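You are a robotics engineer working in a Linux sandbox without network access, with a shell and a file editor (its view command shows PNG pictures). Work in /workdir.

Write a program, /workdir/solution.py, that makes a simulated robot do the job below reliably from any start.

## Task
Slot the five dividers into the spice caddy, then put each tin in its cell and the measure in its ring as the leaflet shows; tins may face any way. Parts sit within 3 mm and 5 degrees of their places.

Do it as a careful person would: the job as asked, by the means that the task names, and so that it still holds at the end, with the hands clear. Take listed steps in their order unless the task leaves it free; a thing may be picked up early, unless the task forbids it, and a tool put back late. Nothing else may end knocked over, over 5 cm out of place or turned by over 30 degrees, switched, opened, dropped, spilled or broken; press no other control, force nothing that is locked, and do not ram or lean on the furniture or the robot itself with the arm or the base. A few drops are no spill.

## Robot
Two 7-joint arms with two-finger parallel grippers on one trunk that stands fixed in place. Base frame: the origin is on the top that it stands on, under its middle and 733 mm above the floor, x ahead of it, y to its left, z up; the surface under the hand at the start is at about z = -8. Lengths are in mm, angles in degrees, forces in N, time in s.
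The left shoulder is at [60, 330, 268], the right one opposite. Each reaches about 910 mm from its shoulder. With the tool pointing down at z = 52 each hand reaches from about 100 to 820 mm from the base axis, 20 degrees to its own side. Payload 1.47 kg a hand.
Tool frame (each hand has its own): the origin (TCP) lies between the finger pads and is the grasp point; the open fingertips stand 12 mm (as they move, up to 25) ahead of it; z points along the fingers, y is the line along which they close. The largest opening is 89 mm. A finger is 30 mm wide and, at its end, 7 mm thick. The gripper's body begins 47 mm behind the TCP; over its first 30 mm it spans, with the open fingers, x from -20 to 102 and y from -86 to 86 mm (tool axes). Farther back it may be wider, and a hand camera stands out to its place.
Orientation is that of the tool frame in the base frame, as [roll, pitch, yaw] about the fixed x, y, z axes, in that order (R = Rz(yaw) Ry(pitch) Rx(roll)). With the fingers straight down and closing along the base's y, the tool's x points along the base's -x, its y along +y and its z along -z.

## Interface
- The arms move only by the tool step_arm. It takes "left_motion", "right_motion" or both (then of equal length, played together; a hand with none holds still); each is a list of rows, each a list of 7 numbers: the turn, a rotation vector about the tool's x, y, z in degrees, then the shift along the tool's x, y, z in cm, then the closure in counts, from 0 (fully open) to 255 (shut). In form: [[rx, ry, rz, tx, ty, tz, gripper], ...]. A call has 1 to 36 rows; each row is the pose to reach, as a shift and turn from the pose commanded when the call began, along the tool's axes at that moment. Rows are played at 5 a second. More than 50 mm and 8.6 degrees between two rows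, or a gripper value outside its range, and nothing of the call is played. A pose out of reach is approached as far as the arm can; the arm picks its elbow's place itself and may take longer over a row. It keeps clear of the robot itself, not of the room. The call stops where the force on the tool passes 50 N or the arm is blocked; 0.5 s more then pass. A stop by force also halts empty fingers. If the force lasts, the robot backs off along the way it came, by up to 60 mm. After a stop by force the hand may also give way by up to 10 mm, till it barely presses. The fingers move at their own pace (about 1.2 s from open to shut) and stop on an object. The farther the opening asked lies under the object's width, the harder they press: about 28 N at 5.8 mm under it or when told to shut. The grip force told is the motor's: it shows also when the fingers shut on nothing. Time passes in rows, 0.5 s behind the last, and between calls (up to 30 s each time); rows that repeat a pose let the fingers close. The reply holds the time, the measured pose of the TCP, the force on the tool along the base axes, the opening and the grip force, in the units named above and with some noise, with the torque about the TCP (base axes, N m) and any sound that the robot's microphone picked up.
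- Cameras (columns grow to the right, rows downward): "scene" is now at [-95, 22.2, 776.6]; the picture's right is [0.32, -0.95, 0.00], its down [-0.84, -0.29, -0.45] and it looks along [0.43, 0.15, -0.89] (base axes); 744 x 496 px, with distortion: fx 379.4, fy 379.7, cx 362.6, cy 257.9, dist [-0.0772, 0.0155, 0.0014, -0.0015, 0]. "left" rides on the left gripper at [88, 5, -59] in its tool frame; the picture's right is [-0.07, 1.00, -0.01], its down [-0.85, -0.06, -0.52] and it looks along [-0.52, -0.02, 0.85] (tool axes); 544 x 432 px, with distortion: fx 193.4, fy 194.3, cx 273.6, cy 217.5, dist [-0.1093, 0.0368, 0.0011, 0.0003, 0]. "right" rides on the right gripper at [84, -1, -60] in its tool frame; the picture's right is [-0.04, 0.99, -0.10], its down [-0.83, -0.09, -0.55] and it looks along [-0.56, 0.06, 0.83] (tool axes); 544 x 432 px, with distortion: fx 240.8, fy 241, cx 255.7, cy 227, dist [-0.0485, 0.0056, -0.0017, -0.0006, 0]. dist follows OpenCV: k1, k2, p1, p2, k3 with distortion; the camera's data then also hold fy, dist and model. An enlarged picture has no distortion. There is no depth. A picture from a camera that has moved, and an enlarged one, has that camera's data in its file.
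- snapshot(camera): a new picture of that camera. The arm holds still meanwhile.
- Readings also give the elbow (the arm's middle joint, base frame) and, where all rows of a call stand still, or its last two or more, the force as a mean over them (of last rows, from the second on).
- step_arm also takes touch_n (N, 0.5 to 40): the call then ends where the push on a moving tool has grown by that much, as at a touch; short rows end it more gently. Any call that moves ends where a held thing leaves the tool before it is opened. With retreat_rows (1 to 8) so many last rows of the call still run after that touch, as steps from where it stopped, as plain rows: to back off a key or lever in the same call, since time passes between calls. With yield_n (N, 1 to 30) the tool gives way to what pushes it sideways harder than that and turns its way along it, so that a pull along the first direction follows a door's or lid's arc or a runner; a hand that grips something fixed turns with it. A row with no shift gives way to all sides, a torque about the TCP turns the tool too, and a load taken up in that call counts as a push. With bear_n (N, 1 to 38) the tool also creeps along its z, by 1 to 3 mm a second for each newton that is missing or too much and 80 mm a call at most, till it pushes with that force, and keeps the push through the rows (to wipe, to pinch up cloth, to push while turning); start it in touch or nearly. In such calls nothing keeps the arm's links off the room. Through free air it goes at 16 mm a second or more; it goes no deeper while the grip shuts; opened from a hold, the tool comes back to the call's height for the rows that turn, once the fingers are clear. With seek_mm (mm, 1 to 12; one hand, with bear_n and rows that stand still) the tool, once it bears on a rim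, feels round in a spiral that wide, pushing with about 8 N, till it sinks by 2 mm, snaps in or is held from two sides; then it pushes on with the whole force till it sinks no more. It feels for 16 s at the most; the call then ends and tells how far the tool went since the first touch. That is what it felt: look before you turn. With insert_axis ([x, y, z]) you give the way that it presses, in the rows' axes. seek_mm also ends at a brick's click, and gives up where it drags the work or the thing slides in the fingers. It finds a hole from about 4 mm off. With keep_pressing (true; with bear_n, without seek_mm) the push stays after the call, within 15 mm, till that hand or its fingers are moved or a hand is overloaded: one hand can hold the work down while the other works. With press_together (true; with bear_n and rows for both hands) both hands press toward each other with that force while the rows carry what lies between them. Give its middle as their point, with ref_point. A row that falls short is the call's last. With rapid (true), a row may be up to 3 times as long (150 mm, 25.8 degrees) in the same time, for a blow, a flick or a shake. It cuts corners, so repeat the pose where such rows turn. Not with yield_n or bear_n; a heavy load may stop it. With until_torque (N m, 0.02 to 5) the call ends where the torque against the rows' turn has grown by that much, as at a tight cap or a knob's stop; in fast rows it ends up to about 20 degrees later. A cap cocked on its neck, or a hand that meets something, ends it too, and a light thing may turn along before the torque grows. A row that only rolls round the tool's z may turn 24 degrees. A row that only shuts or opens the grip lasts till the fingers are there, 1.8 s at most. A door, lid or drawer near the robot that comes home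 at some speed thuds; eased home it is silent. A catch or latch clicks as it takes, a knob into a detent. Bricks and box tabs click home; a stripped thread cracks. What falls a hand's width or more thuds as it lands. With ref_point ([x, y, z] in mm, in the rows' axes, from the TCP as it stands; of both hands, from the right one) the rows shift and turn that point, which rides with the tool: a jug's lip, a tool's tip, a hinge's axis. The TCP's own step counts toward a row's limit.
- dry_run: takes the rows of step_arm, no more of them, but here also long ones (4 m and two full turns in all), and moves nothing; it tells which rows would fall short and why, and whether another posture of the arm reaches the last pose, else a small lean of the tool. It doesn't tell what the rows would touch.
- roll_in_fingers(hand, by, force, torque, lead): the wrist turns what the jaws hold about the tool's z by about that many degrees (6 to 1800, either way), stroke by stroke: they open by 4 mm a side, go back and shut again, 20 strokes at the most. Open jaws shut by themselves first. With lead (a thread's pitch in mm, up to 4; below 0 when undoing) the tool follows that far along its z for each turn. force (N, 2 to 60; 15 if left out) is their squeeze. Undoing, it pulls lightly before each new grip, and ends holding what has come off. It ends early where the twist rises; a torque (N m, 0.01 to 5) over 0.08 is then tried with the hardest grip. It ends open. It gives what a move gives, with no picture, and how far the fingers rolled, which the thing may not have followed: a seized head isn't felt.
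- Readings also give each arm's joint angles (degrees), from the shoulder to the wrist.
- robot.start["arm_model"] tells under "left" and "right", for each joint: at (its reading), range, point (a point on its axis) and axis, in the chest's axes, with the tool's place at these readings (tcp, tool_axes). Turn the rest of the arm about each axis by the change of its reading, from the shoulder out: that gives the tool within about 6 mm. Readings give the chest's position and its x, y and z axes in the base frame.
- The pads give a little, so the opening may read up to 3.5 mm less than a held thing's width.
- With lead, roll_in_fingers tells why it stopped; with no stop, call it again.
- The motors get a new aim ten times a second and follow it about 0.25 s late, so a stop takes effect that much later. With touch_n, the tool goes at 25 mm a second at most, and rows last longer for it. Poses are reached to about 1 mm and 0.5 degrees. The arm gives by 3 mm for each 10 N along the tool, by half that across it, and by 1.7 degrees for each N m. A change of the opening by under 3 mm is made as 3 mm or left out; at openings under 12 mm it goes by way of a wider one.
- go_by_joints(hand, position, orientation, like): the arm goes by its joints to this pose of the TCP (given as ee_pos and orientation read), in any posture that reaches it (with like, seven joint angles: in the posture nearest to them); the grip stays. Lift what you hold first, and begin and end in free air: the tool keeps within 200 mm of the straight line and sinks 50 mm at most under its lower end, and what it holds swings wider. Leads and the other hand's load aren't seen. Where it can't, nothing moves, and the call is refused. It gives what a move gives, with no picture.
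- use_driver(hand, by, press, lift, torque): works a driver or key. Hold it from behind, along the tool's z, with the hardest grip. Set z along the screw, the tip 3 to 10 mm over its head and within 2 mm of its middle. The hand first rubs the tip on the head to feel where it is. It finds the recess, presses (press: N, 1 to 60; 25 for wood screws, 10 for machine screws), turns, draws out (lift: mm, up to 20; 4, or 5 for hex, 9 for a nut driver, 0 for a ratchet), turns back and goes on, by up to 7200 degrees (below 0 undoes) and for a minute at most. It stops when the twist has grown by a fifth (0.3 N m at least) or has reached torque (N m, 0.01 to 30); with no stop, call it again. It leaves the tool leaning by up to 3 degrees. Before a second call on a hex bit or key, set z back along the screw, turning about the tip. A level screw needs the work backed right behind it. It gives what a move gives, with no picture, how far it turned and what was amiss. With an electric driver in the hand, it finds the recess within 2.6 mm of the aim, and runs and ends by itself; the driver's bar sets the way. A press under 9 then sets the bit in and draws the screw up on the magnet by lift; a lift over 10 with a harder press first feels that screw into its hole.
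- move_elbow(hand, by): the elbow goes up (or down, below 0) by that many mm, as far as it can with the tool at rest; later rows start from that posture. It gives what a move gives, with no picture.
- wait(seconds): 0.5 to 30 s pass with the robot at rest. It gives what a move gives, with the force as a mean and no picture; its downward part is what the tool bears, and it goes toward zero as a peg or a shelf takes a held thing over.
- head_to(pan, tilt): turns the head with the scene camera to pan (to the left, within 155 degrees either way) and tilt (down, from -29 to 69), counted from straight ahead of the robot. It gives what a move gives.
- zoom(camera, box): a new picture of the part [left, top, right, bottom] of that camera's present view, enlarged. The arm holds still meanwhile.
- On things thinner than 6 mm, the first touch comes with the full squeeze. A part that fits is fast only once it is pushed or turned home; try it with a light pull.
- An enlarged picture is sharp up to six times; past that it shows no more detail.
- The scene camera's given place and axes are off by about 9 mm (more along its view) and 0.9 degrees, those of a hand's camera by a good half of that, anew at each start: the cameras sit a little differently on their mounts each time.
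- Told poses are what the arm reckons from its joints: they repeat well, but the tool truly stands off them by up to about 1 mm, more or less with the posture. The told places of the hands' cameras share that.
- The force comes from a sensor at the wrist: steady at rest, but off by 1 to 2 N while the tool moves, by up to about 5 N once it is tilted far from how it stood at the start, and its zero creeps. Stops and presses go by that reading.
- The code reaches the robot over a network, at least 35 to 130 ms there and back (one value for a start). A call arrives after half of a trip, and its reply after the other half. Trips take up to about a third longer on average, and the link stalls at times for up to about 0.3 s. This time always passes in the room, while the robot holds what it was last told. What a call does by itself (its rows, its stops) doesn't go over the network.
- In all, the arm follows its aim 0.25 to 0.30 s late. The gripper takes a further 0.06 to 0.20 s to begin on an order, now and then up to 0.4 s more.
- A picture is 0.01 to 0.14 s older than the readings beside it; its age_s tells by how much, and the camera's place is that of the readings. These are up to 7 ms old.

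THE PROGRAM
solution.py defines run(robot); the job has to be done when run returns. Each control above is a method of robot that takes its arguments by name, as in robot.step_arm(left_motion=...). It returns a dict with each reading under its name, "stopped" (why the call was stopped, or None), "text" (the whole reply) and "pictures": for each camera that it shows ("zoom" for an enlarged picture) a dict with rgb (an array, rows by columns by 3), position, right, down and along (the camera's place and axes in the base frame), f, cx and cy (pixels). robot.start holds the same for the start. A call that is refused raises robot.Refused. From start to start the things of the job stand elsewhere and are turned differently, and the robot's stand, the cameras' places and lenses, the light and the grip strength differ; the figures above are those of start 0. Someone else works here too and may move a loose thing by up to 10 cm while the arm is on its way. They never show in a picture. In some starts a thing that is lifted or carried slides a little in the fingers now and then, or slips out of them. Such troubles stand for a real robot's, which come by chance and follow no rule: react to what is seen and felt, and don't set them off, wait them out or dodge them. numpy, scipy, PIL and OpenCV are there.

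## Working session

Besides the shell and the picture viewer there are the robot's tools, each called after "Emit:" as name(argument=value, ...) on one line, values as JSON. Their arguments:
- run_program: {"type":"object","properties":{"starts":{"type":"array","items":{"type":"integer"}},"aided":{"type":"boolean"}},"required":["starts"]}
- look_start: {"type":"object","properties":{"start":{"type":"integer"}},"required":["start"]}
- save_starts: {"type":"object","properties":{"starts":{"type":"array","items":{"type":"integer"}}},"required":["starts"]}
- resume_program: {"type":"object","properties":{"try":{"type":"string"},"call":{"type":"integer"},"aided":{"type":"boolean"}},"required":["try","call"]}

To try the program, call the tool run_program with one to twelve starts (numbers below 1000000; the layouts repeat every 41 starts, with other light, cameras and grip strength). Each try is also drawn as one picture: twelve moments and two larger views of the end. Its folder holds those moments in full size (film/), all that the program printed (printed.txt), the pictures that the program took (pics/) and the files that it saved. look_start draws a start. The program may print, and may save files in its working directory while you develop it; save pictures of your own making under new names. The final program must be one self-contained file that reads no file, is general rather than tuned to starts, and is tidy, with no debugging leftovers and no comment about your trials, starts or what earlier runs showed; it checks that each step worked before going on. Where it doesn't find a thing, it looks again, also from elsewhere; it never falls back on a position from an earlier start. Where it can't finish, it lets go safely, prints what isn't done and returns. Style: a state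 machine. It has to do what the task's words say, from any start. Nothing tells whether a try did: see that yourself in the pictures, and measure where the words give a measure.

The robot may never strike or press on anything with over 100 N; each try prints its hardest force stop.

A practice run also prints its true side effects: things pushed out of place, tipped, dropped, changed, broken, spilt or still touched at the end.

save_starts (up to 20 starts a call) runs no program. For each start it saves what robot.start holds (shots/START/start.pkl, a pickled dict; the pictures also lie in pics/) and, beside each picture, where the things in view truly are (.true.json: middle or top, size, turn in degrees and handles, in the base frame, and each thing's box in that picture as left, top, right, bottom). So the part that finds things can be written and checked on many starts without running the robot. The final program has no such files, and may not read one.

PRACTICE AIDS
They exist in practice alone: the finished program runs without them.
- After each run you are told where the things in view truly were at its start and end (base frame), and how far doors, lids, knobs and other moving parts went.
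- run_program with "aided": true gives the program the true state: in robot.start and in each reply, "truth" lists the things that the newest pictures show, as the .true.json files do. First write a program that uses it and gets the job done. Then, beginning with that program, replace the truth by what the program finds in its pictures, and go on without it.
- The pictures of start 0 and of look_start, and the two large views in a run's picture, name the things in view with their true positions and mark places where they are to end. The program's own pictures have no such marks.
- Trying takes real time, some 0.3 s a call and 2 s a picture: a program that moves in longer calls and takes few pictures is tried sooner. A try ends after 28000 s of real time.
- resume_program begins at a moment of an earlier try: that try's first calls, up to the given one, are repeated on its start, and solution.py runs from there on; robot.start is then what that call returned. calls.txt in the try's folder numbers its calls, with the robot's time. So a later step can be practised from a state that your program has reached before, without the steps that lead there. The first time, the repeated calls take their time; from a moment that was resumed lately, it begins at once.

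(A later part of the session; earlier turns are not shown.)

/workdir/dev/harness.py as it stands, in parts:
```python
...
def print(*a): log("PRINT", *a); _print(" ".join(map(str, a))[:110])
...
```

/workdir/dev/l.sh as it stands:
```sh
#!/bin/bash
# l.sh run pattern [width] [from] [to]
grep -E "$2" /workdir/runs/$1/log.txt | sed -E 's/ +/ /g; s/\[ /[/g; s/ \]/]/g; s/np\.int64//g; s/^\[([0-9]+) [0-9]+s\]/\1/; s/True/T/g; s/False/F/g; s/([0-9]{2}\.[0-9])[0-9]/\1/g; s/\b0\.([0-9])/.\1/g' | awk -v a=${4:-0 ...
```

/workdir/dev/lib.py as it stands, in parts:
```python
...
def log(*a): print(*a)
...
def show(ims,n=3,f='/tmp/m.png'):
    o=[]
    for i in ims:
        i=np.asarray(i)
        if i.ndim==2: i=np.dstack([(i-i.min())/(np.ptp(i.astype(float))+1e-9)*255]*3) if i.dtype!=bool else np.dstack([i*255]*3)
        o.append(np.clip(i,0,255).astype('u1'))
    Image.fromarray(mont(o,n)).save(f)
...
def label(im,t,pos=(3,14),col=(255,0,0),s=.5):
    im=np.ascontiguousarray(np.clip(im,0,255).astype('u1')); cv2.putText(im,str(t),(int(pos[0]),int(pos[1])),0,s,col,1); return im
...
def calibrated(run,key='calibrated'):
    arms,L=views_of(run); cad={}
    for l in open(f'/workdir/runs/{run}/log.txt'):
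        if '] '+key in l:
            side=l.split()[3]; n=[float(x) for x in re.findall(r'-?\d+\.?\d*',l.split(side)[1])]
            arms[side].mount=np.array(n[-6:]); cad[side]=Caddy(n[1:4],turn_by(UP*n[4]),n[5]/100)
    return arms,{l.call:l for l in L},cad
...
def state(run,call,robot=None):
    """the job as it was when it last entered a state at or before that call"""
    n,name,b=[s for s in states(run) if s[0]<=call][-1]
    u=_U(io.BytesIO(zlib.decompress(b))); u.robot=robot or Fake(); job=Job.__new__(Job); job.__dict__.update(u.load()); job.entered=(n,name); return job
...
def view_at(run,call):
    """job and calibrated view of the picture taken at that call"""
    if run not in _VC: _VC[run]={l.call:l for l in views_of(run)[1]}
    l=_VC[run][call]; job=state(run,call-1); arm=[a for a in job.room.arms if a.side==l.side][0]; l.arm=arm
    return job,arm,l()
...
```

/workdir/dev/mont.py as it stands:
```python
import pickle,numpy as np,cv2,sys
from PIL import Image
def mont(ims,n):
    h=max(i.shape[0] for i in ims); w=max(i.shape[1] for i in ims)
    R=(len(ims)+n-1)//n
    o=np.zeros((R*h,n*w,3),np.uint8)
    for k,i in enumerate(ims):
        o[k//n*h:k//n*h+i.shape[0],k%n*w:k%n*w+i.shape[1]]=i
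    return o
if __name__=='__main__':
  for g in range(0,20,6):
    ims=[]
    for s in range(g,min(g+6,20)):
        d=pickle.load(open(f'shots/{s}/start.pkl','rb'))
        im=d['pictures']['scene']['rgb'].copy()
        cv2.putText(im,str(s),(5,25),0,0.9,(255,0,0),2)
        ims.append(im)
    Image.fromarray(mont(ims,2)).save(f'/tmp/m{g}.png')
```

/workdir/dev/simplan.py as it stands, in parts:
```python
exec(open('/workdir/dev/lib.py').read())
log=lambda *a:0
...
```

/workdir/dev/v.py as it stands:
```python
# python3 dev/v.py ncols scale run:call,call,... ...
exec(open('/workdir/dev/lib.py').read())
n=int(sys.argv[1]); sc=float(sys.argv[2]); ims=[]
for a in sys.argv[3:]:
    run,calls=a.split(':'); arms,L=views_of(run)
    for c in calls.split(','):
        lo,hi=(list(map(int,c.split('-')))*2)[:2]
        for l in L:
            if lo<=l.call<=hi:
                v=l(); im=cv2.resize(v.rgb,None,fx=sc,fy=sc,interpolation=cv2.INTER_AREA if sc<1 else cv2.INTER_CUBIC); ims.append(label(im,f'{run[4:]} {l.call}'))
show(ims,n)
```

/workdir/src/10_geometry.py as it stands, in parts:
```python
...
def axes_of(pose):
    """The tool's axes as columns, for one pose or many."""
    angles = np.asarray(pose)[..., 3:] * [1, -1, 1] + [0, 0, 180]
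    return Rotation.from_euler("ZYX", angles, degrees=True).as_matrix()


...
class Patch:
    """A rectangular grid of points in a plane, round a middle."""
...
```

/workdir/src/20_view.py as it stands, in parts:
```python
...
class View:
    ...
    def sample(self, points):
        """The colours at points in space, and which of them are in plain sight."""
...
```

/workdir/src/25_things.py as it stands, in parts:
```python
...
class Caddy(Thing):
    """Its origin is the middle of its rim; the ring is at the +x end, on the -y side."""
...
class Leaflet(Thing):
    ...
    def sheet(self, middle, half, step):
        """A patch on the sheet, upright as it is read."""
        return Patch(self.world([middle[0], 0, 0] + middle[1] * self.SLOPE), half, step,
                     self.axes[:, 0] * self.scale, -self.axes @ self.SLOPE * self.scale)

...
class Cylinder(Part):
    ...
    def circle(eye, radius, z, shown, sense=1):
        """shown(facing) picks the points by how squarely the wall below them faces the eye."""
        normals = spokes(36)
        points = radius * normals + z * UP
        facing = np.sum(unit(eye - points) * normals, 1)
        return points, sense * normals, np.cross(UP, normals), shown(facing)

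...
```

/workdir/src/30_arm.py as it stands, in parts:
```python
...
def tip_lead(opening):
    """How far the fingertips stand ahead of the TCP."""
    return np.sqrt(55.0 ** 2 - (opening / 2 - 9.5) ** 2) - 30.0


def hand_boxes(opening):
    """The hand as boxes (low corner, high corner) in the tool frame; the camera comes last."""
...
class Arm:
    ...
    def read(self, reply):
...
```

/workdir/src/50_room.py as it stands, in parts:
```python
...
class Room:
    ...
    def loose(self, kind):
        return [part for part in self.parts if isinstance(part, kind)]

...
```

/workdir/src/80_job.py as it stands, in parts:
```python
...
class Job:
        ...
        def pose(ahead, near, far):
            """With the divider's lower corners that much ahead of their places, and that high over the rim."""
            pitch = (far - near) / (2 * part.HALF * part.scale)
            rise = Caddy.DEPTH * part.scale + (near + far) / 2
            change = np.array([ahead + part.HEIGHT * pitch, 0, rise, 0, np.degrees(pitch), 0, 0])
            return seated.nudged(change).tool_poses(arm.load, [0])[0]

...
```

Emit:
run_program(starts=[0,1,4,8,12,13,22,29,37], aided=true)

```text
start 0: the program ran to its end; ended at 1006 s after 698 calls; force stops 0; side effects: none; picture: runs/019_start0/film.png
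truly, at the start (base frame, mm): bamboo spice caddy middle [326.0, 167.0, 12.0], turned -16.0 degrees; long caddy divider middle [313.0, 608.0, 11.0], turned -177.0 degrees; long caddy divider middle [316.0, 561.0, 11.0], turned -177.0 degrees; short caddy divider middle [333.0, 515.0, 11.0], turned -164.0 degrees; short caddy divider middle [322.0, 467.0, 11.0], turned -177.0 degrees; short caddy divider middle [324.0, 420.0, 11.0], turned -177.0 degrees; caraway tin middle [318.0, -80.0, 26.0], turned 67.0 degrees; cayenne tin middle [306.0, -257.0, 26.0], turned 86.0 degrees; cinnamon tin middle [497.0, -124.0, 26.0], turned 53.0 degrees; fennel tin middle [392.0, -146.0, 26.0], turned 141.0 degrees; garlic tin middle [500.0, -220.0, 26.0], turned 54.0 degrees; juniper tin middle [252.0, -150.0, 26.0], turned -114.0 degrees; nigella tin middle [196.0, -242.0, 22.0], turned 167.0 degrees; oregano tin middle [324.0, -168.0, 26.0], turned -100.0 degrees; paprika tin middle [136.0, -80.0, 22.0], turned 69.0 degrees; poppy tin middle [475.0, -32.0, 26.0], turned -156.0 degrees
truly, at the end (base frame, mm): bamboo spice caddy middle [326.0, 167.0, 12.0], turned -16.0 degrees; long caddy divider middle [316.0, 202.0, 17.0], turned 163.0 degrees; long caddy divider middle [298.0, 142.0, 17.0], turned 164.0 degrees; short caddy divider middle [307.0, 172.0, 17.0], turned 74.0 degrees; short caddy divider middle [247.0, 189.0, 17.0], turned 74.0 degrees; short caddy divider middle [366.0, 154.0, 17.0], turned 74.0 degrees; caraway tin middle [234.0, 259.0, 32.0], turned 36.0 degrees; cayenne tin middle [295.0, 241.0, 32.0], turned 129.0 degrees; cinnamon tin middle [355.0, 223.0, 32.0], turned 82.0 degrees; fennel tin middle [416.0, 205.0, 32.0], turned 154.0 degrees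; garlic tin middle [217.0, 199.0, 32.0], turned 68.0 degrees; juniper tin middle [277.0, 181.0, 32.0], turned -131.0 degrees; nigella tin middle [337.0, 164.0, 32.0], turned -113.0 degrees; oregano tin middle [397.0, 146.0, 32.0], turned -79.0 degrees; paprika tin middle [199.0, 139.0, 32.0], turned 22.0 degrees; poppy tin middle [259.0, 122.0, 32.0], turned 173.0 degrees
The caddy is complete.

start 1: the program ran to its end; ended at 991 s after 729 calls; force stops 0; side effects: none; picture: runs/019_start1/film.png
truly, at the start (base frame, mm): bamboo spice caddy middle [310.0, 263.0, 17.0], turned 153.0 degrees; long caddy divider middle [490.0, 679.0, 16.0], turned 165.0 degrees; long caddy divider middle [491.0, 613.0, 16.0], turned 167.0 degrees; short caddy divider middle [466.0, 589.0, 16.0], turned 165.0 degrees; short caddy divider middle [453.0, 544.0, 16.0], turned 165.0 degrees; short caddy divider middle [429.0, 518.0, 16.0], turned 165.0 degrees; caraway tin middle [411.0, -61.0, 31.0], turned 108.0 degrees; cayenne tin middle [330.0, -142.0, 31.0], turned 58.0 degrees; cinnamon tin middle [355.0, 7.0, 31.0], turned -178.0 degrees; fennel tin middle [108.0, 98.0, 27.0], turned 179.0 degrees; garlic tin middle [393.0, -169.0, 31.0], turned -153.0 degrees; juniper tin middle [292.0, 41.0, 31.0], turned -150.0 degrees; oregano tin middle [339.0, -57.0, 31.0], turned -37.0 degrees; paprika tin middle [430.0, 1.0, 31.0], turned -10.0 degrees; poppy tin middle [240.0, -47.0, 31.0], turned -57.0 degrees; sumac tin middle [243.0, -136.0, 31.0], turned -154.0 degrees
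truly, at the end (base frame, mm): bamboo spice caddy middle [310.0, 263.0, 17.0], turned 153.0 degrees; long caddy divider middle [343.0, 282.0, 22.0], turned 153.0 degrees; long caddy divider middle [314.0, 226.0, 22.0], turned 153.0 degrees; short caddy divider middle [384.0, 226.0, 22.0], turned -117.0 degrees; short caddy divider middle [273.0, 283.0, 22.0], turned -117.0 degrees; short caddy divider middle [328.0, 254.0, 22.0], turned -117.0 degrees; caraway tin middle [383.0, 156.0, 37.0], turned 126.0 degrees; cayenne tin middle [328.0, 185.0, 37.0], turned 54.0 degrees; cinnamon tin middle [272.0, 212.0, 37.0], turned -93.0 degrees; fennel tin middle [216.0, 241.0, 37.0], turned 138.0 degrees; garlic tin middle [412.0, 211.0, 37.0], turned -120.0 degrees; juniper tin middle [356.0, 240.0, 37.0], turned -103.0 degrees; nigella tin middle [300.0, 268.0, 37.0], turned -96.0 degrees; oregano tin middle [245.0, 297.0, 37.0], turned -56.0 degrees; paprika tin middle [440.0, 268.0, 37.0], turned -7.0 degrees; poppy tin middle [384.0, 296.0, 37.0], turned -99.0 degrees
The caddy is complete.

start 4: the program ran to its end; ended at 1042 s after 721 calls; force stops 0; side effects: none; picture: runs/019_start4/film.png
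truly, at the start (base frame, mm): bamboo spice caddy middle [567.0, -75.0, -159.0], turned -16.0 degrees; long caddy divider middle [507.0, -461.0, -160.0], turned 175.0 degrees; long caddy divider middle [511.0, -415.0, -160.0], turned 175.0 degrees; short caddy divider middle [515.0, -369.0, -160.0], turned 175.0 degrees; short caddy divider middle [519.0, -323.0, -160.0], turned 175.0 degrees; short caddy divider middle [523.0, -276.0, -160.0], turned 175.0 degrees; caraway tin middle [523.0, 297.0, -146.0], turned 66.0 degrees; cayenne tin middle [803.0, 358.0, -149.0], turned -17.0 degrees; cinnamon tin middle [463.0, 215.0, -146.0], turned 74.0 degrees; fennel tin middle [608.0, 286.0, -146.0], turned 51.0 degrees; garlic tin middle [460.0, 400.0, -142.0], turned -23.0 degrees; juniper tin middle [632.0, 195.0, -146.0], turned -80.0 degrees; nigella tin middle [615.0, 369.0, -146.0], turned 52.0 degrees; oregano tin middle [546.0, 397.0, -146.0], turned 137.0 degrees; paprika tin middle [677.0, 280.0, -146.0], turned 76.0 degrees; poppy tin middle [447.0, 298.0, -141.0], turned 170.0 degrees
truly, at the end (base frame, mm): bamboo spice caddy middle [567.0, -75.0, -159.0], turned -16.0 degrees; long caddy divider middle [540.0, -99.0, -154.0], turned 164.0 degrees; long caddy divider middle [557.0, -40.0, -154.0], turned 164.0 degrees; short caddy divider middle [608.0, -86.0, -154.0], turned -106.0 degrees; short caddy divider middle [549.0, -69.0, -154.0], turned -106.0 degrees; short caddy divider middle [489.0, -52.0, -154.0], turned -106.0 degrees; caraway tin middle [475.0, 16.0, -139.0], turned 35.0 degrees; cayenne tin middle [536.0, -2.0, -139.0], turned -55.0 degrees; cinnamon tin middle [595.0, -19.0, -139.0], turned 58.0 degrees; fennel tin middle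 [655.0, -36.0, -139.0], turned 27.0 degrees; garlic tin middle [459.0, -45.0, -139.0], turned -75.0 degrees; juniper tin middle [519.0, -61.0, -139.0], turned -125.0 degrees; nigella tin middle [577.0, -79.0, -139.0], turned -108.0 degrees; oregano tin middle [638.0, -95.0, -139.0], turned 54.0 degrees; paprika tin middle [676.0, 278.0, -146.0], turned 75.0 degrees; poppy tin middle [502.0, -121.0, -139.0], turned 110.0 degrees
Giving up: the caddy is not where it was.
Not done: tin 1 of row 3, measure

start 8: the program ran to its end; ended at 879 s after 646 calls; force stops 0; side effects: none; picture: runs/019_start8/film.png
truly, at the start (base frame, mm): bamboo spice caddy middle [618.0, 18.0, -158.0], turned 166.0 degrees; long caddy divider middle [504.0, -407.0, -159.0], turned -9.0 degrees; long caddy divider middle [523.0, -383.0, -159.0], turned 171.0 degrees; short caddy divider middle [519.0, -314.0, -159.0], turned 5.0 degrees; short caddy divider middle [526.0, -268.0, -159.0], turned -9.0 degrees; short caddy divider middle [560.0, -216.0, -159.0], turned 7.0 degrees; caraway tin middle [683.0, 429.0, -145.0], turned -105.0 degrees; cayenne tin middle [820.0, 440.0, -149.0], turned 18.0 degrees; cinnamon tin middle [629.0, 266.0, -145.0], turned -63.0 degrees; fennel tin middle [721.0, 251.0, -141.0], turned 101.0 degrees; garlic tin middle [576.0, 347.0, -145.0], turned 60.0 degrees; juniper tin middle [848.0, 359.0, -149.0], turned -96.0 degrees; nigella tin middle [492.0, 260.0, -145.0], turned 70.0 degrees; oregano tin middle [570.0, 288.0, -145.0], turned -62.0 degrees; paprika tin middle [822.0, 228.0, -149.0], turned -64.0 degrees; poppy tin middle [568.0, 415.0, -145.0], turned 45.0 degrees
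truly, at the end (base frame, mm): bamboo spice caddy middle [618.0, 18.0, -158.0], turned 166.0 degrees; long caddy divider middle [645.0, 44.0, -153.0], turned -14.0 degrees; long caddy divider middle [631.0, -17.0, -153.0], turned 166.0 degrees; short caddy divider middle [699.0, -1.0, -153.0], turned 77.0 degrees; short caddy divider middle [577.0, 28.0, -153.0], turned 76.0 degrees; short caddy divider middle [638.0, 13.0, -153.0], turned 76.0 degrees; caraway tin middle [654.0, -54.0, -139.0], turned -148.0 degrees; cayenne tin middle [594.0, -41.0, -139.0], turned -18.0 degrees; cinnamon tin middle [533.0, -26.0, -139.0], turned -91.0 degrees; fennel tin middle [668.0, 6.0, -139.0], turned 51.0 degrees; garlic tin middle [729.0, -9.0, -139.0], turned -58.0 degrees; juniper tin middle [608.0, 20.0, -139.0], turned -155.0 degrees; nigella tin middle [547.0, 35.0, -139.0], turned 19.0 degrees; oregano tin middle [623.0, 82.0, -139.0], turned -114.0 degrees; paprika tin middle [683.0, 66.0, -139.0], turned -115.0 degrees; poppy tin middle [744.0, 52.0, -139.0], turned -7.0 degrees
The caddy is complete.

start 12: the program ran to its end; ended at 451 s after 286 calls; force stops 0; side effects: none; picture: runs/019_start12/film.png
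truly, at the start (base frame, mm): bamboo spice caddy middle [558.0, -47.0, -159.0], turned 98.0 degrees; long caddy divider middle [616.0, -456.0, -160.0], turned 12.0 degrees; long caddy divider middle [623.0, -422.0, -160.0], turned 10.0 degrees; short caddy divider middle [614.0, -376.0, -160.0], turned 10.0 degrees; short caddy divider middle [622.0, -353.0, -160.0], turned 11.0 degrees; short caddy divider middle [580.0, -275.0, -160.0], turned 3.0 degrees; caraway tin middle [606.0, 187.0, -146.0], turned -101.0 degrees; cayenne tin middle [677.0, 417.0, -150.0], turned 26.0 degrees; cinnamon tin middle [419.0, 154.0, -146.0], turned 55.0 degrees; fennel tin middle [534.0, 294.0, -146.0], turned -14.0 degrees; garlic tin middle [466.0, 274.0, -146.0], turned -134.0 degrees; juniper tin middle [451.0, 354.0, -146.0], turned -154.0 degrees; nigella tin middle [562.0, 385.0, -146.0], turned -70.0 degrees; oregano tin middle [483.0, 198.0, -146.0], turned -158.0 degrees; paprika tin middle [757.0, 281.0, -150.0], turned -98.0 degrees; poppy tin middle [408.0, 254.0, -146.0], turned -51.0 degrees
truly, at the end (base frame, mm): bamboo spice caddy middle [558.0, -47.0, -159.0], turned 98.0 degrees; long caddy divider middle [592.0, -63.0, -154.0], turned 98.0 degrees; long caddy divider middle [531.0, -71.0, -154.0], turned 98.0 degrees; short caddy divider middle [615.0, -376.0, -160.0], turned 10.0 degrees; short caddy divider middle [623.0, -353.0, -160.0], turned 11.0 degrees; short caddy divider middle [553.0, -6.0, -154.0], turned 8.0 degrees; caraway tin middle [606.0, 187.0, -146.0], turned -101.0 degrees; cayenne tin middle [677.0, 417.0, -150.0], turned 26.0 degrees; cinnamon tin middle [419.0, 154.0, -146.0], turned 55.0 degrees; fennel tin middle [534.0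, 294.0, -146.0], turned -14.0 degrees; garlic tin middle [466.0, 274.0, -146.0], turned -134.0 degrees; juniper tin middle [451.0, 354.0, -146.0], turned -154.0 degrees; nigella tin middle [562.0, 385.0, -146.0], turned -70.0 degrees; oregano tin middle [483.0, 198.0, -146.0], turned -158.0 degrees; paprika tin middle [757.0, 281.0, -150.0], turned -98.0 degrees; poppy tin middle [408.0, 254.0, -146.0], turned -51.0 degrees
Giving up: the fingers met something on their way round the short divider.
Not done: short divider 1, short divider 2, tin 1 of row 1, tin 2 of row 1, tin 3 of row 1, tin 4 of row 1, ti

start 13: the program ran to its end; ended at 894 s after 549 calls; force stops 0; side effects: none; picture: runs/019_start13/film.png
truly, at the start (base frame, mm): bamboo spice caddy middle [275.0, 112.0, 12.0], turned -171.0 degrees; long caddy divider middle [302.0, 549.0, 11.0], turned 179.0 degrees; long caddy divider middle [302.0, 506.0, 11.0], turned 179.0 degrees; short caddy divider middle [301.0, 462.0, 11.0], turned 179.0 degrees; short caddy divider middle [304.0, 425.0, 11.0], turned -176.0 degrees; short caddy divider middle [292.0, 392.0, 11.0], turned -175.0 degrees; caraway tin middle [195.0, -361.0, 33.0], turned 49.0 degrees; cayenne tin middle [302.0, -296.0, 25.0], turned -95.0 degrees; cinnamon tin middle [430.0, -143.0, 25.0], turned -141.0 degrees; fennel tin middle [216.0, -127.0, 25.0], turned -49.0 degrees; garlic tin middle [299.0, -153.0, 25.0], turned 59.0 degrees; juniper tin middle [40.0, -219.0, 21.0], turned 45.0 degrees; nigella tin middle [382.0, -211.0, 25.0], turned 72.0 degrees; oregano tin middle [460.0, -312.0, 25.0], turned 77.0 degrees; paprika tin middle [228.0, -234.0, 25.0], turned -97.0 degrees; poppy tin middle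 [312.0, -217.0, 25.0], turned -11.0 degrees
truly, at the end (base frame, mm): bamboo spice caddy middle [318.0, 183.0, 12.0], turned -171.0 degrees; long caddy divider middle [332.0, 214.0, 17.0], turned -171.0 degrees; long caddy divider middle [341.0, 157.0, 17.0], turned -171.0 degrees; short caddy divider middle [395.0, 194.0, 17.0], turned 99.0 degrees; short caddy divider middle [337.0, 185.0, 17.0], turned 99.0 degrees; short caddy divider middle [280.0, 176.0, 17.0], turned 99.0 degrees; caraway tin middle [432.0, 141.0, 31.0], turned -175.0 degrees; cayenne tin middle [375.0, 132.0, 31.0], turned -52.0 degrees; cinnamon tin middle [318.0, 124.0, 31.0], turned -109.0 degrees; fennel tin middle [259.0, 115.0, 31.0], turned -2.0 degrees; garlic tin middle [424.0, 198.0, 31.0], turned 75.0 degrees; juniper tin middle [40.0, -219.0, 21.0], turned 45.0 degrees; nigella tin middle [382.0, -211.0, 25.0], turned 72.0 degrees; oregano tin middle [460.0, -312.0, 25.0], turned 77.0 degrees; paprika tin middle [228.0, -234.0, 25.0], turned -97.0 degrees; poppy tin middle [312.0, -217.0, 25.0], turned -11.0 degrees
Giving up: the hand can't get above the tin.
Not done: tin 2 of row 2, tin 3 of row 2, tin 4 of row 2, tin 1 of row 3, tin 2 of row 3, tin 3 of row 3, tin

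start 22: the program ran to its end; ended at 940 s after 634 calls; force stops 0; side effects: none; picture: runs/019_start22/film.png
truly, at the start (base frame, mm): bamboo spice caddy middle [303.0, 211.0, 10.0], turned -82.0 degrees; long caddy divider middle [294.0, 661.0, 9.0], turned 173.0 degrees; long caddy divider middle [307.0, 617.0, 9.0], turned 6.0 degrees; short caddy divider middle [312.0, 571.0, 9.0], turned -174.0 degrees; short caddy divider middle [317.0, 526.0, 9.0], turned -174.0 degrees; short caddy divider middle [341.0, 477.0, 9.0], turned 171.0 degrees; caraway tin middle [391.0, -187.0, 23.0], turned -132.0 degrees; cayenne tin middle [127.0, -220.0, 19.0], turned 154.0 degrees; cinnamon tin middle [335.0, -133.0, 23.0], turned -4.0 degrees; fennel tin middle [473.0, -176.0, 23.0], turned 64.0 degrees; garlic tin middle [435.0, -15.0, 23.0], turned 97.0 degrees; juniper tin middle [130.0, -53.0, 19.0], turned 140.0 degrees; nigella tin middle [374.0, -18.0, 23.0], turned 88.0 degrees; oregano tin middle [273.0, -114.0, 23.0], turned -169.0 degrees; paprika tin middle [143.0, -136.0, 19.0], turned -162.0 degrees; poppy tin middle [456.0, -114.0, 23.0], turned -99.0 degrees
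truly, at the end (base frame, mm): bamboo spice caddy middle [303.0, 211.0, 10.0], turned -82.0 degrees; long caddy divider middle [331.0, 235.0, 15.0], turned 98.0 degrees; long caddy divider middle [271.0, 226.0, 15.0], turned -82.0 degrees; short caddy divider middle [301.0, 230.0, 15.0], turned -172.0 degrees; short caddy divider middle [309.0, 171.0, 15.0], turned -172.0 degrees; short caddy divider middle [293.0, 291.0, 15.0], turned -172.0 degrees; caraway tin middle [349.0, 329.0, 29.0], turned -71.0 degrees; cayenne tin middle [357.0, 269.0, 29.0], turned 65.0 degrees; cinnamon tin middle [366.0, 209.0, 29.0], turned 35.0 degrees; fennel tin middle [374.0, 148.0, 29.0], turned 72.0 degrees; garlic tin middle [289.0, 321.0, 29.0], turned 98.0 degrees; juniper tin middle [296.0, 260.0, 29.0], turned 119.0 degrees; nigella tin middle [305.0, 200.0, 29.0], turned 96.0 degrees; oregano tin middle [314.0, 140.0, 29.0], turned -161.0 degrees; paprika tin middle [227.0, 312.0, 29.0], turned 131.0 degrees; poppy tin middle [458.0, -115.0, 23.0], turned -96.0 degrees
Giving up: the caddy is not where it was.
Not done: tin 2 of row 3, tin 3 of row 3, tin 4 of row 3, measure

start 29: the program ran to its end; ended at 992 s after 635 calls; force stops 0; side effects: none; picture: runs/019_start29/film.png
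truly, at the start (base frame, mm): bamboo spice caddy middle [578.0, 81.0, -160.0], turned 176.0 degrees; long caddy divider middle [652.0, -225.0, -161.0], turned 84.0 degrees; long caddy divider middle [607.0, -243.0, -161.0], turned 95.0 degrees; short caddy divider middle [543.0, -234.0, -161.0], turned 93.0 degrees; short caddy divider middle [511.0, -237.0, -161.0], turned 95.0 degrees; short caddy divider middle [464.0, -241.0, -161.0], turned 95.0 degrees; caraway tin middle [530.0, 363.0, -147.0], turned 173.0 degrees; cayenne tin middle [607.0, 622.0, -151.0], turned 43.0 degrees; cinnamon tin middle [615.0, 385.0, -147.0], turned 156.0 degrees; fennel tin middle [770.0, 379.0, -151.0], turned 44.0 degrees; garlic tin middle [528.0, 513.0, -147.0], turned -91.0 degrees; juniper tin middle [698.0, 349.0, -151.0], turned -3.0 degrees; nigella tin middle [395.0, 309.0, -147.0], turned -168.0 degrees; oregano tin middle [445.0, 499.0, -147.0], turned -11.0 degrees; paprika tin middle [364.0, 478.0, -147.0], turned -145.0 degrees; poppy tin middle [444.0, 396.0, -147.0], turned -93.0 degrees
truly, at the end (base frame, mm): bamboo spice caddy middle [578.0, 81.0, -160.0], turned 176.0 degrees; long caddy divider middle [601.0, 111.0, -155.0], turned -4.0 degrees; long caddy divider middle [596.0, 48.0, -155.0], turned -4.0 degrees; short caddy divider middle [536.0, 84.0, -155.0], turned 86.0 degrees; short caddy divider middle [599.0, 79.0, -155.0], turned 86.0 degrees; short caddy divider middle [662.0, 74.0, -155.0], turned 86.0 degrees; caraway tin middle [530.0, 363.0, -147.0], turned 173.0 degrees; cayenne tin middle [649.0, 710.0, -157.0], turned 9.0 degrees; cinnamon tin middle [689.0, 10.0, -140.0], turned 122.0 degrees; fennel tin middle [770.0, 379.0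, -151.0], turned 44.0 degrees; garlic tin middle [528.0, 513.0, -147.0], turned -91.0 degrees; juniper tin middle [698.0, 349.0, -151.0], turned -3.0 degrees; nigella tin middle [567.0, 82.0, -140.0], turned -36.0 degrees; oregano tin middle [630.0, 77.0, -140.0], turned -90.0 degrees; paprika tin middle [364.0, 478.0, -147.0], turned -145.0 degrees; poppy tin middle [500.0, 23.0, -140.0], turned -135.0 degrees
Giving up: the tin would not stay in its place.
Not done: tin 1 of row 2, tin 3 of row 2, tin 4 of row 2, tin 1 of row 3, tin 2 of row 3, tin 3 of row 3, tin

start 37: the program ran to its end; ended at 741 s after 418 calls; force stops 0; side effects: none; picture: runs/019_start37/film.png
truly, at the start (base frame, mm): bamboo spice caddy middle [650.0, -93.0, -164.0], turned -170.0 degrees; long caddy divider middle [685.0, -565.0, -165.0], turned 7.0 degrees; long caddy divider middle [679.0, -519.0, -165.0], turned -162.0 degrees; short caddy divider middle [664.0, -451.0, -165.0], turned 6.0 degrees; short caddy divider middle [668.0, -426.0, -165.0], turned 7.0 degrees; short caddy divider middle [674.0, -386.0, -165.0], turned 2.0 degrees; caraway tin middle [510.0, 261.0, -151.0], turned 36.0 degrees; cayenne tin middle [511.0, 111.0, -151.0], turned -90.0 degrees; cinnamon tin middle [453.0, 106.0, -151.0], turned -36.0 degrees; fennel tin middle [640.0, 203.0, -151.0], turned -48.0 degrees; garlic tin middle [397.0, 253.0, -151.0], turned 60.0 degrees; juniper tin middle [752.0, 275.0, -155.0], turned -46.0 degrees; nigella tin middle [565.0, 281.0, -151.0], turned 73.0 degrees; oregano tin middle [583.0, 192.0, -151.0], turned 115.0 degrees; paprika tin middle [523.0, 174.0, -151.0], turned -54.0 degrees; poppy tin middle [619.0, 313.0, -151.0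], turned -12.0 degrees
truly, at the end (base frame, mm): bamboo spice caddy middle [655.0, -91.0, -164.0], turned -170.0 degrees; long caddy divider middle [669.0, -57.0, -159.0], turned 10.0 degrees; long caddy divider middle [680.0, -118.0, -159.0], turned -170.0 degrees; short caddy divider middle [664.0, -451.0, -165.0], turned 6.0 degrees; short caddy divider middle [668.0, -426.0, -165.0], turned 7.0 degrees; short caddy divider middle [675.0, -88.0, -159.0], turned 100.0 degrees; caraway tin middle [510.0, 261.0, -151.0], turned 36.0 degrees; cayenne tin middle [511.0, 111.0, -151.0], turned -90.0 degrees; cinnamon tin middle [453.0, 106.0, -151.0], turned -36.0 degrees; fennel tin middle [640.0, 203.0, -151.0], turned -48.0 degrees; garlic tin middle [397.0, 253.0, -151.0], turned 60.0 degrees; juniper tin middle [752.0, 275.0, -155.0], turned -46.0 degrees; nigella tin middle [565.0, 281.0, -151.0], turned 73.0 degrees; oregano tin middle [583.0, 192.0, -151.0], turned 115.0 degrees; paprika tin middle [523.0, 174.0, -151.0], turned -54.0 degrees; poppy tin middle [619.0, 313.0, -151.0], turned -12.0 degrees
Giving up: the short divider can't be set down as it is held.
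Not done: short divider 1, short divider 2, short divider 3, tin 1 of row 1, tin 2 of row 1, tin 3 of row 1, t
```

```bash
cd /workdir && for s in 0 1 4 8 12 13 22 29 37; do echo "== $s"; dev/l.sh 019_start$s "TROUBLE|REFUSED|NO ROUTE|FELL|POSTURE|left the tool|SOUND" 110; done
```

```text
== 0
444 POSTURE [46.7 1.2 29.3 137. -16.5 23.6 31.6] [76.0 1.12 -.01 136.9 -15.0 23.5 30.4]
462 POSTURE [48.1 2.9 -12.1 130.8 .7 46.2 -2.1] [35.9 2.86 -0. 130.7 -0. 46.3 -1.54]
== 1
191 POSTURE [-15.2 0. -11.9 138. .1 42.2 -41.7] [-26.9 -.17 -0. 138.3 -.12 41.9 -41.5]
== 4
613 TROUBLE the caddy is not where it was
638 TROUBLE the caddy is not where it was
663 TROUBLE the caddy is not where it was
688 TROUBLE the caddy is not where it was
713 TROUBLE the caddy is not where it was
== 8
48 REFUSED go_by_joints it found no way there; nothing moved
48 NO ROUTE [328.8 598.6 380. 45. 10. 0.] [636.3 12.8 -6.27 -88.7 0. 0.]
== 12
201 TROUBLE the fingers met something on their way round the short divider
222 TROUBLE the fingers met something on their way round the short divider
243 TROUBLE the fingers met something on their way round the short divider
256 POSTURE [-5.9 1.8 -12.9 144. 47.1 19. -76.5] [-18.9 1.6 .02 144.0 46.7 18.8 -76.4]
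264 TROUBLE the fingers met something on their way round the short divider
285 TROUBLE the fingers met something on their way round the short divider
== 13
63 TROUBLE the caddy could not be measured
195 stopped left stopped in row 4 (left hand): the held thing left the tool; the commanded pose is now the mea
195 TROUBLE the left arm did not get where it was sent
476 TROUBLE the hand can't get above the tin
493 TROUBLE the hand can't get above the tin
495 NO ROUTE [-109.0 -169.0 280.4 32.0 25. 0.] [307.0 127.2 272.8 61.8 20. 0.]
495 NO ROUTE [-109.0 -169.0 280.4 32.0 25. 0.] [297.3 109.0 292.8 61.8 5. 0.]
495 NO ROUTE [-109.0 -169.0 280.4 32.0 25. 0.] [318.8 149.3 258.8 61.8 35. 0.]
495 NO ROUTE [-109.0 -169.0 280.4 32.0 25. 0.] [340.4 120.6 272.8 91.8 20. 0.]
495 NO ROUTE [-109.0 -169.0 280.4 32.0 25. 0.] [281.4 149.6 272.8 31.8 20. 0.]
495 NO ROUTE [-109.0 -169.0 280.4 32.0 25. 0.] [288.1 91.9 272.8 61.8 20. 0.]
495 NO ROUTE [-109.0 -169.0 280.4 32.0 25. 0.] [325.9 162.5 272.8 61.8 20. 0.]
495 NO ROUTE [-109.0 -169.0 280.4 32.0 25. 0.] [341.0 100.0 292.8 91.8 5. 0.]
495 NO ROUTE [-109.0 -169.0 280.4 32.0 25. 0.] [302.7 162.9 258.8 31.8 35. 0.]
504 NO ROUTE [161.6 -115.4 280.6 168.7 25. 0.] [-84.3 -129.5 306.0 203.5 5. 0.]
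509 TROUBLE the hand can't get above the tin
531 TROUBLE the hand can't get above the tin
537 NO ROUTE [307.4 127.1 272.4 61.8 20. 0.] [-108.4 -168.7 280.4 31.8 25. 0.]
537 NO ROUTE [307.4 127.1 272.4 61.8 20. 0.] [-132.7 -183.8 305.8 31.8 5. 0.]
539 POSTURE [153.2 4.7 19. 31.6 -48.3 156.5 97.6] [167.4 4.05 .19 32.6 -44.7 155.1 96.6]
548 TROUBLE the hand can't get above the tin
== 22
526 TROUBLE the caddy is not where it was
532 POSTURE [43.9 3. -15.3 128.5 1. 48.7 -1.9] [28.5 2.8 0. 128.5 0. 48.6 -1.44]
551 TROUBLE the caddy is not where it was
576 TROUBLE the caddy is not where it was
582 POSTURE [43.8 2.8 -15.7 128.9 1.3 48.5 -2.6] [28.4 2.77 0. 128.6 0. 48.6 -1.58]
601 TROUBLE the caddy is not where it was
626 TROUBLE the caddy is not where it was
== 29
271 TROUBLE the fingers missed the tin
295 stopped left stopped in row 3 (left hand): the held thing left the tool; the commanded pose is now the mea
295 TROUBLE the left arm did not get where it was sent
634 TROUBLE the tin would not stay in its place
== 37
141 TROUBLE the long divider did not go down into its place
173 TROUBLE the long divider did not find its slot
205 TROUBLE the long divider did not find its slot
330 TROUBLE the short divider can't be set down as it is held
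332 REFUSED go_by_joints it found no way there; nothing moved
332 NO ROUTE [723.3 -16.2 -33.0 100.9 -24. -0.] [620.5 -43.8 97.1 -34.2 20. 0.]
332 REFUSED go_by_joints it found no way there; nothing moved
332 NO ROUTE [723.3 -16.2 -33.0 100.9 -24. -0.] [603.9 -32.6 117.1 -34.2 5. 0.]
356 TROUBLE the short divider can't be set down as it is held
382 TROUBLE the short divider can't be set down as it is held
408 TROUBLE the short divider can't be set down as it is held
```

```bash
cd /workdir && for s in 8 29; do dev/l.sh 019_start$s "plan |tint|scanned" 160; dev/l.sh 019_start$s "colours" 220 | head -1; done; sed -n '/^def edge_directions/,/^def read_plan/p' src/40_finding.py
```

```text
47 tint [.91 .85 .87]
69 tint [.93 .85 .87]
72 plan .57 .5 (98, 108)
82 scanned [707.4 357.7 -178.0] 3 [0, 0, 12, 0]
93 scanned [628.3 -337.7 -178.0] 3 [2, 3, 12, 1]
269 colours [.04 .14 -.01] [.12 .39 .69 .41 .34 .18 .21 .8 .34 .31 .26 .26] [.12 .35 .69 .28 .53 .71 .4 .57 .59 .59 .36 .38]
47 tint [1.02 1.1 .91]
69 tint [1.07 1.07 .85]
72 plan .38 .5 (193, 95)
76 plan .52 .49 (161, 95)
87 scanned [601.0 430.4 -180.0] 3 [0, 0, 12, 0]
98 scanned [656.7 -267.3 -180.0] 3 [2, 3, 12, 1]
286 scanned [606.8 621.9 -179.3] 3 [0, 0, 12, 1]
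310 scanned [654.2 651.9 -179.3] 3 [0, 0, 11, 1]
319 scanned [601.7 430.4 -179.3] 3 [0, 0, 11, 1]
330 scanned [657.4 -267.3 -179.3] 3 [0, 0, 11, 1]
340 scanned [749.1 91.0 -179.3] 3 [0, 0, 10, 1]
349 scanned [817.0 497.7 -179.3] 3 [0, 0, 11, 1]
359 scanned [880.7 -299.6 -179.3] 3 [0, 0, 11, 0]
369 scanned [547.9 727.0 -179.3] 3 [0, 0, 10, 0]
379 scanned [651.4 -568.8 -179.3] 3 [0, 0, 10, 0]
262 colours [.29 .35 .51] [.23 .37 .14 .25 .22 .18 .36 .3 .25 .31 .37 .44] [.23 .25 .4 .27 .32 .42 .36 .38 .21 .34 .26 .3]
def edge_directions(colours):
    """The directions of colour steps, with their angles doubled so that opposite ones add up."""
    tones = blur(log_colour(colours), 0.7)
    steps = np.gradient(tones, axis=1) + 1j * np.gradient(tones, axis=0)
    field = np.sum(steps * steps, -1) / (np.sum(np.abs(steps) ** 2, -1) + 0.004)
    return np.dstack([field.real, field.imag])


def circle_scores(views, patch):
    """How well a circle with a radius of eleven grid steps fits round each point of the patch."""
    rows, columns = np.mgrid[-13:14, -13:14]
    band = np.maximum(1 - np.abs(np.hypot(rows, columns) - 11), 0)
    kernel = band / band.sum() * np.exp(2j * np.arctan2(rows, columns))
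    field = blend(views, patch.points, edge_directions)[0]
    return cv2.filter2D(field[..., 0], -1, kernel.real) + cv2.filter2D(field[..., 1], -1, kernel.imag)


def standing_guesses(kind, views, ground, half, scale):
    """Cylinders under the level circles that their tops would show, the clearest first."""
    found = []
    for rise in (3, 13, 30):
        patch = Patch(ground + (kind.HEIGHT * scale + rise) * UP, half, kind.WIDTH * scale / 22)
        scores = circle_scores(views, patch) - rise / 500
        found += [(score, patch.at(column, row)) for score, column, row in peaks(scores, 8, 0.38)]
    return [[kind(place, np.eye(3), scale)] for _, place in sorted(found, key=lambda item: -item[0])]


def lying_guesses(kind, views, ground, half, scale):
    """For each blot in the colour of a cylinder's wall, the ways in which one might lie there."""
    patch = Patch(ground + (0.8 * kind.WIDTH + 2) * UP, half, 2)
    wall = blend(views, patch.points, kind.wall_tone)[0]
    middles = [patch.at(column, row) - 0.3 * kind.WIDTH * UP
               for _, column, row in peaks(blur(wall, 4) - blur(wall, 14), 8, 0.12)]
    turns = [turn_by(UP * yaw) @ turn_by([0, 90, 0]) for yaw in range(0, 360, 20)]
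    return [[kind(middle + axes[:, 2] * kind.WALL_DEPTH * scale, axes, scale) for axes in turns] for middle in middles]


def divider_guesses(family, views, ground, half, scale):
    """Dividers on edge under the wooden ridges in sight, the clearest first."""
    patch = Patch(ground + (family.HEIGHT * scale + 3) * UP, half, 2)
    wood = blend(views, patch.points, woodiness)[0]
    yaws, kinds = np.arange(0.0, 180.0, 1.5), (LongDivider, ShortDivider)
    best, choice = np.zeros(wood.shape, np.float32), np.zeros((*wood.shape, 2), int)
    for i, yaw in enumerate(yaws):
        beside = np.maximum(*(slide(wood, *(s * 5.5 * heading(yaw + 90)[:2])) for s in (1, -1)))
        ridge = np.clip(5 * (wood - beside) / (wood + beside + 0.6), -0.2, 1) + np.minimum(wood, 2) / 5 - 0.6
        for j, kind in enumerate(kinds):
            score = line_mean(ridge, yaw, kind.HALF * scale) * kind.HALF / 100
            choice[score > best] = i, j
            best = np.maximum(best, score)
    return [[kinds[choice[row, column, 1]](patch.at(column, row), turn_by(UP * yaws[choice[row, column, 0]]), scale)]
            for _, column, row in peaks(best, 5, 0.25)]


def confirmed(guesses, views, known, plausible, limit=40):
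    """The parts whose outlines the pictures bear out. Each entry of guesses lists ways for one part to lie."""
    def fresh(part):
        return plausible(part) and not any(part.overlaps(other) for other in known + found)

    found = []
    for ways in itertools.islice((ways for ways in guesses if fresh(ways[0])), limit):
        if len(ways) > 3:
            ways = sorted(ways, key=lambda way: -sum(way.edges_in(view, 3)[1].found.sum() for view in views))[:3]
        part, share = max((way.located(views) for way in ways), key=lambda fit: fit[1])
        if share > 0.5: log("   found", part.name, part.middle, part.lean, share, fresh(part))  #dbg
        if share > 0.66 and fresh(part):
            found.append(part)
    return found


def read_plan(view, leaflet):
```

```bash
cd /workdir && cat > /tmp/a.py <<'E'
exec(open('/workdir/dev/lib.py').read())
ims=[]
for run in ['019_start%d'%s for s in (0,1,4,8,12,13,22,29,37)]+['017_start2','017_start7']:
    L=[l for l in open(f'runs/{run}/log.txt') if '] plan' in l]
    for l in L[-1:]:
        c=int(l[1:].split()[0]); job,arm,v=view_at(run,c); patch=job.room.leaflet.sheet((125,50),(100,75),0.68); im=v.sample(patch.points)[0]/v.tint
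        n=[float(x) for x in re.findall(r'\d+\.?\d*',l.split('plan')[1].replace('int64',''))]
        im=label(im,run[4:]+f' {n[0]}')
        for cell in Caddy.CELLS: cv2.circle(im,(int(n[2]+22+cell[0]*n[1]),int(n[3]+14-cell[1]*n[1])),2,(255,0,255),-1)
        ims.append(im)
show(ims,4)
E
python3 /tmp/a.py
```

```text
(no output)
```

View /tmp/m.png

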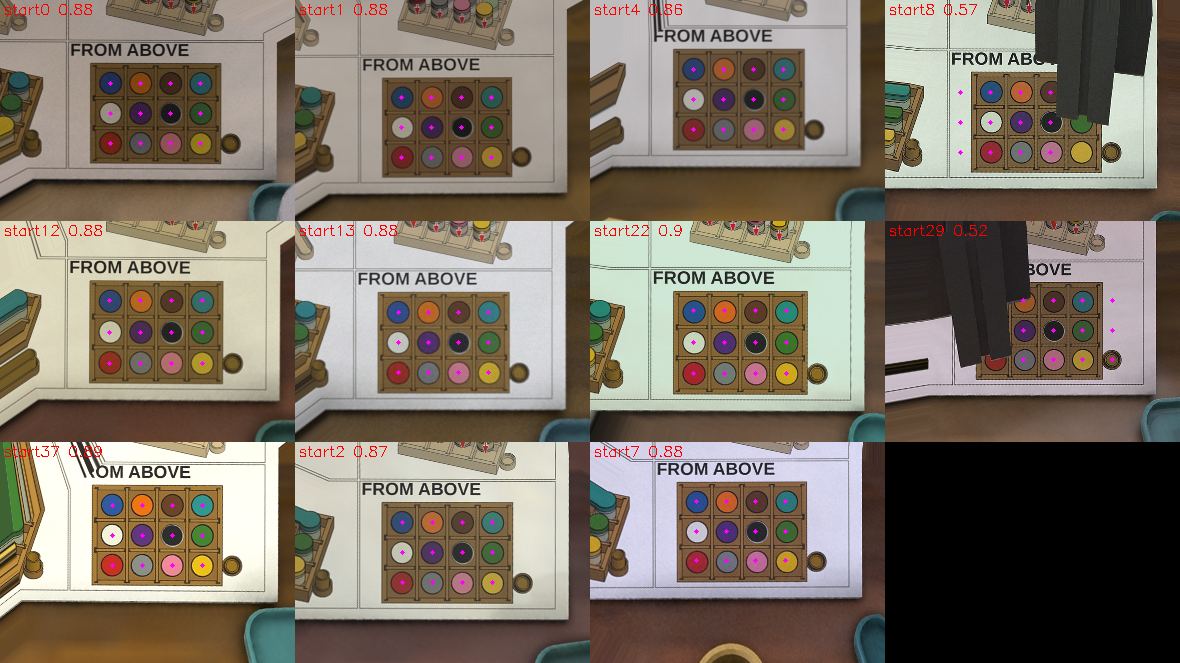

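```bash
cd /workdir && dev/l.sh 019_start4 "." 140 600 620;  dev/l.sh 019_start22 "caddy \[|PLAN" 140 513 527; dev/l.sh 019_start12 "." 240 194 201; python3 dev/v.py 3 .9 019_start4:613 019_start22:526 019_start12:196-202
```

```text
600 caddy [.28 .18 -.21] .01 1.0 ((25), (41))
600 CHECK tin 2 of row 3 [-.11 -.01 .03] .0 1.0 [1.03 .04 0.] [132.9 127.7 129.8]
600 choose
600 colours [.31 .24 .13] [.19] [.19]
600 PLAN tin 1 of row 3 left 1.17 T [678.8 279.3 -109.0 -7.5 0. -0.] [443.0 -104.7 -102.6 -60.6 0. -0.]
600 approach
603 close [-1.55 .35 -.24] .0 1.0 [245.2 83.1 59.7] [200.4 62.2 42.4]
603 grasp
606 grip 45.2 46.0 [-.1 .22 .2 .1 0. 0.] [-.6 .2 .9]
608 carry
611 in hand [-.13 -.33 .39] [-0. -.13 -0.] .97 45.2 [-.4 1.1 0.]
613 caddy [-.3 -.31 .04] .04 1.0 ((6), (32))
613 TROUBLE the caddy is not where it was
613 recover
618 caddy [.17 -.09 .48] -.01 .99 ((40), (71))
618 put_back
513 caddy [.28 -.01 .16] .03 1.0 ((16), (40))
513 PLAN tin 2 of row 3 right 4.28 T [456.7 -112.6 57.1 30. 0. -0.] [235.4 252.2 64.9 53.2 0. -0.]
526 caddy [-.5 -.04 -.1] -.01 1.0 ((3), (33))
195 choose
195 PLAN short divider 2 right 7.05 T [613.1 -375.6 -130.3 10.3 .08 0.] [559.9 -67.7 -125.2 7.67 0. -0.]
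195 approach
199 close [-.5 -.48 -.56] .39 1.0 None 
199 grasp
201 stopped right stopped in row 8 (right hand): the force on the tool changed by as much as was asked; the commanded pose now lies on the row's line, as far along as t [612.4 -375.8 -128.9 10.4 .5 -0.] [-.2 0. .6]
201 TROUBLE the fingers met something on their way round the short divider
201 recover
```

View /tmp/m.png

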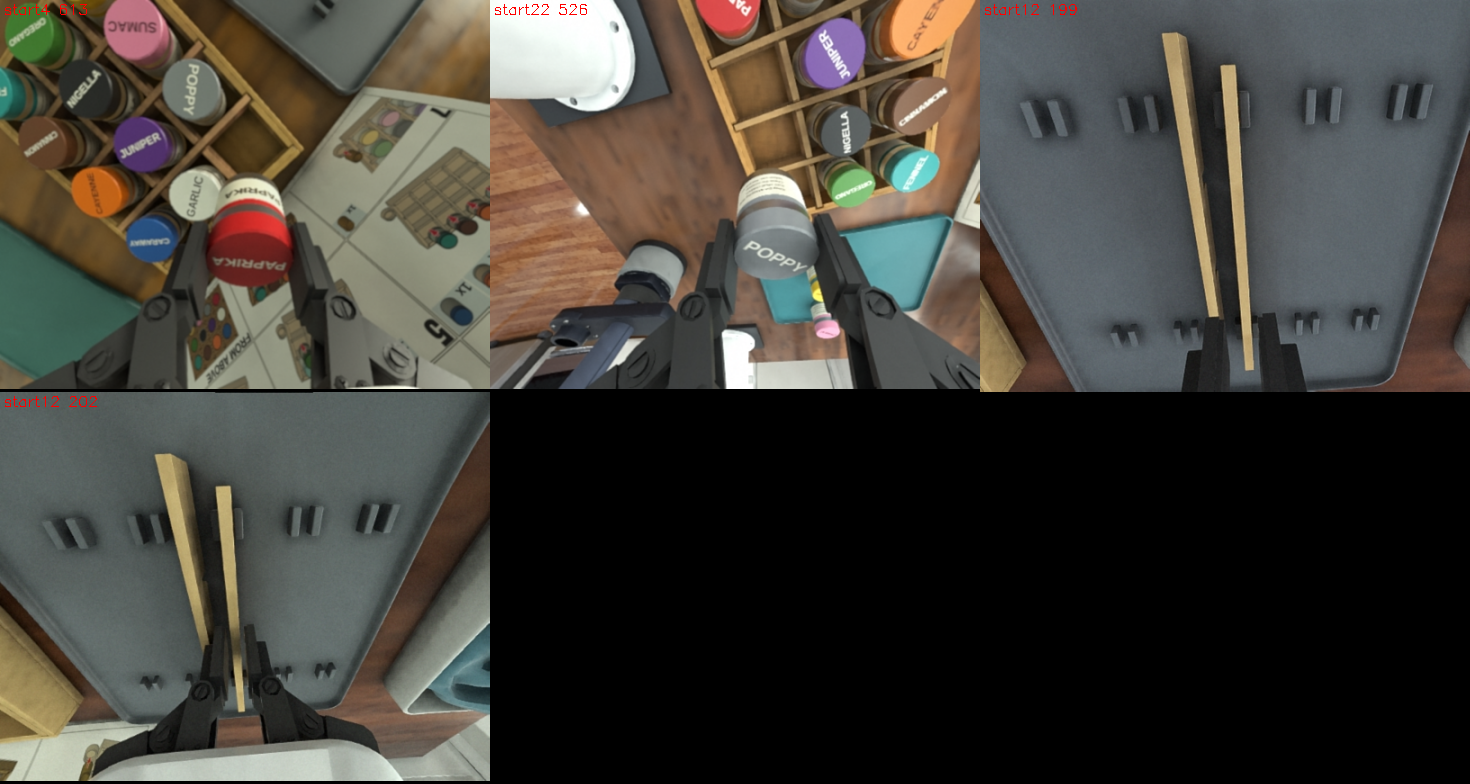

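```bash
cd /workdir && cat > /tmp/a.py <<'E'
exec(open('/workdir/dev/lib.py').read())
ims=[]
for run,c in (('019_start8',72),('019_start29',76),('019_start12',202),('019_start22',526)):
    job,arm,v=view_at(run,c); A=axes_of(arm.pose); tip=tip_lead(arm.opening); print(arm.opening,tip)
    sg=1 if c!=76 else 1
    for sg in (1,-1):
        P=Patch(arm.pose[:3]+A@[15,sg*(arm.opening/2+10),tip-22],(20,30),.15,A[:,1],-A[:,2]); im,seen=v.sample(P.points); im=(np.clip(im/255,0,1)**.45*255).astype('u1')
        for k in range(0,50,10): cv2.line(im,(0,int((8+k)/.15)),(12,int((8+k)/.15)),(255,0,0),1)
        for b in hand_boxes(arm.opening)[:8]:
            f=lambda y,z:(int((y-sg*(arm.opening/2+10)+20)/.15),int((tip+8-z)/.15))
            cv2.rectangle(im,f(*b[0,1:]),f(*b[1,1:]),(0,255,0),1)
        if c>100 or v.sample(P.points)[0].std()>30: ims.append(im)
job=state('019_start12',199); print([ (p.place,p.yaw) for p in job.room.loose(Divider)])
show(ims[:8],4)
E
python3 /tmp/a.py
```

```text
0.0 24.17333292312741
0.0 24.17333292312741
12.9 24.91536670186224
44.7 23.4778225061567
[(array([ 612.77, -376.18, -145.53]), np.float64(10.225259894027962)), (array([ 621.36, -352.65, -145.51]), np.float64(10.853544048070768))]
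```

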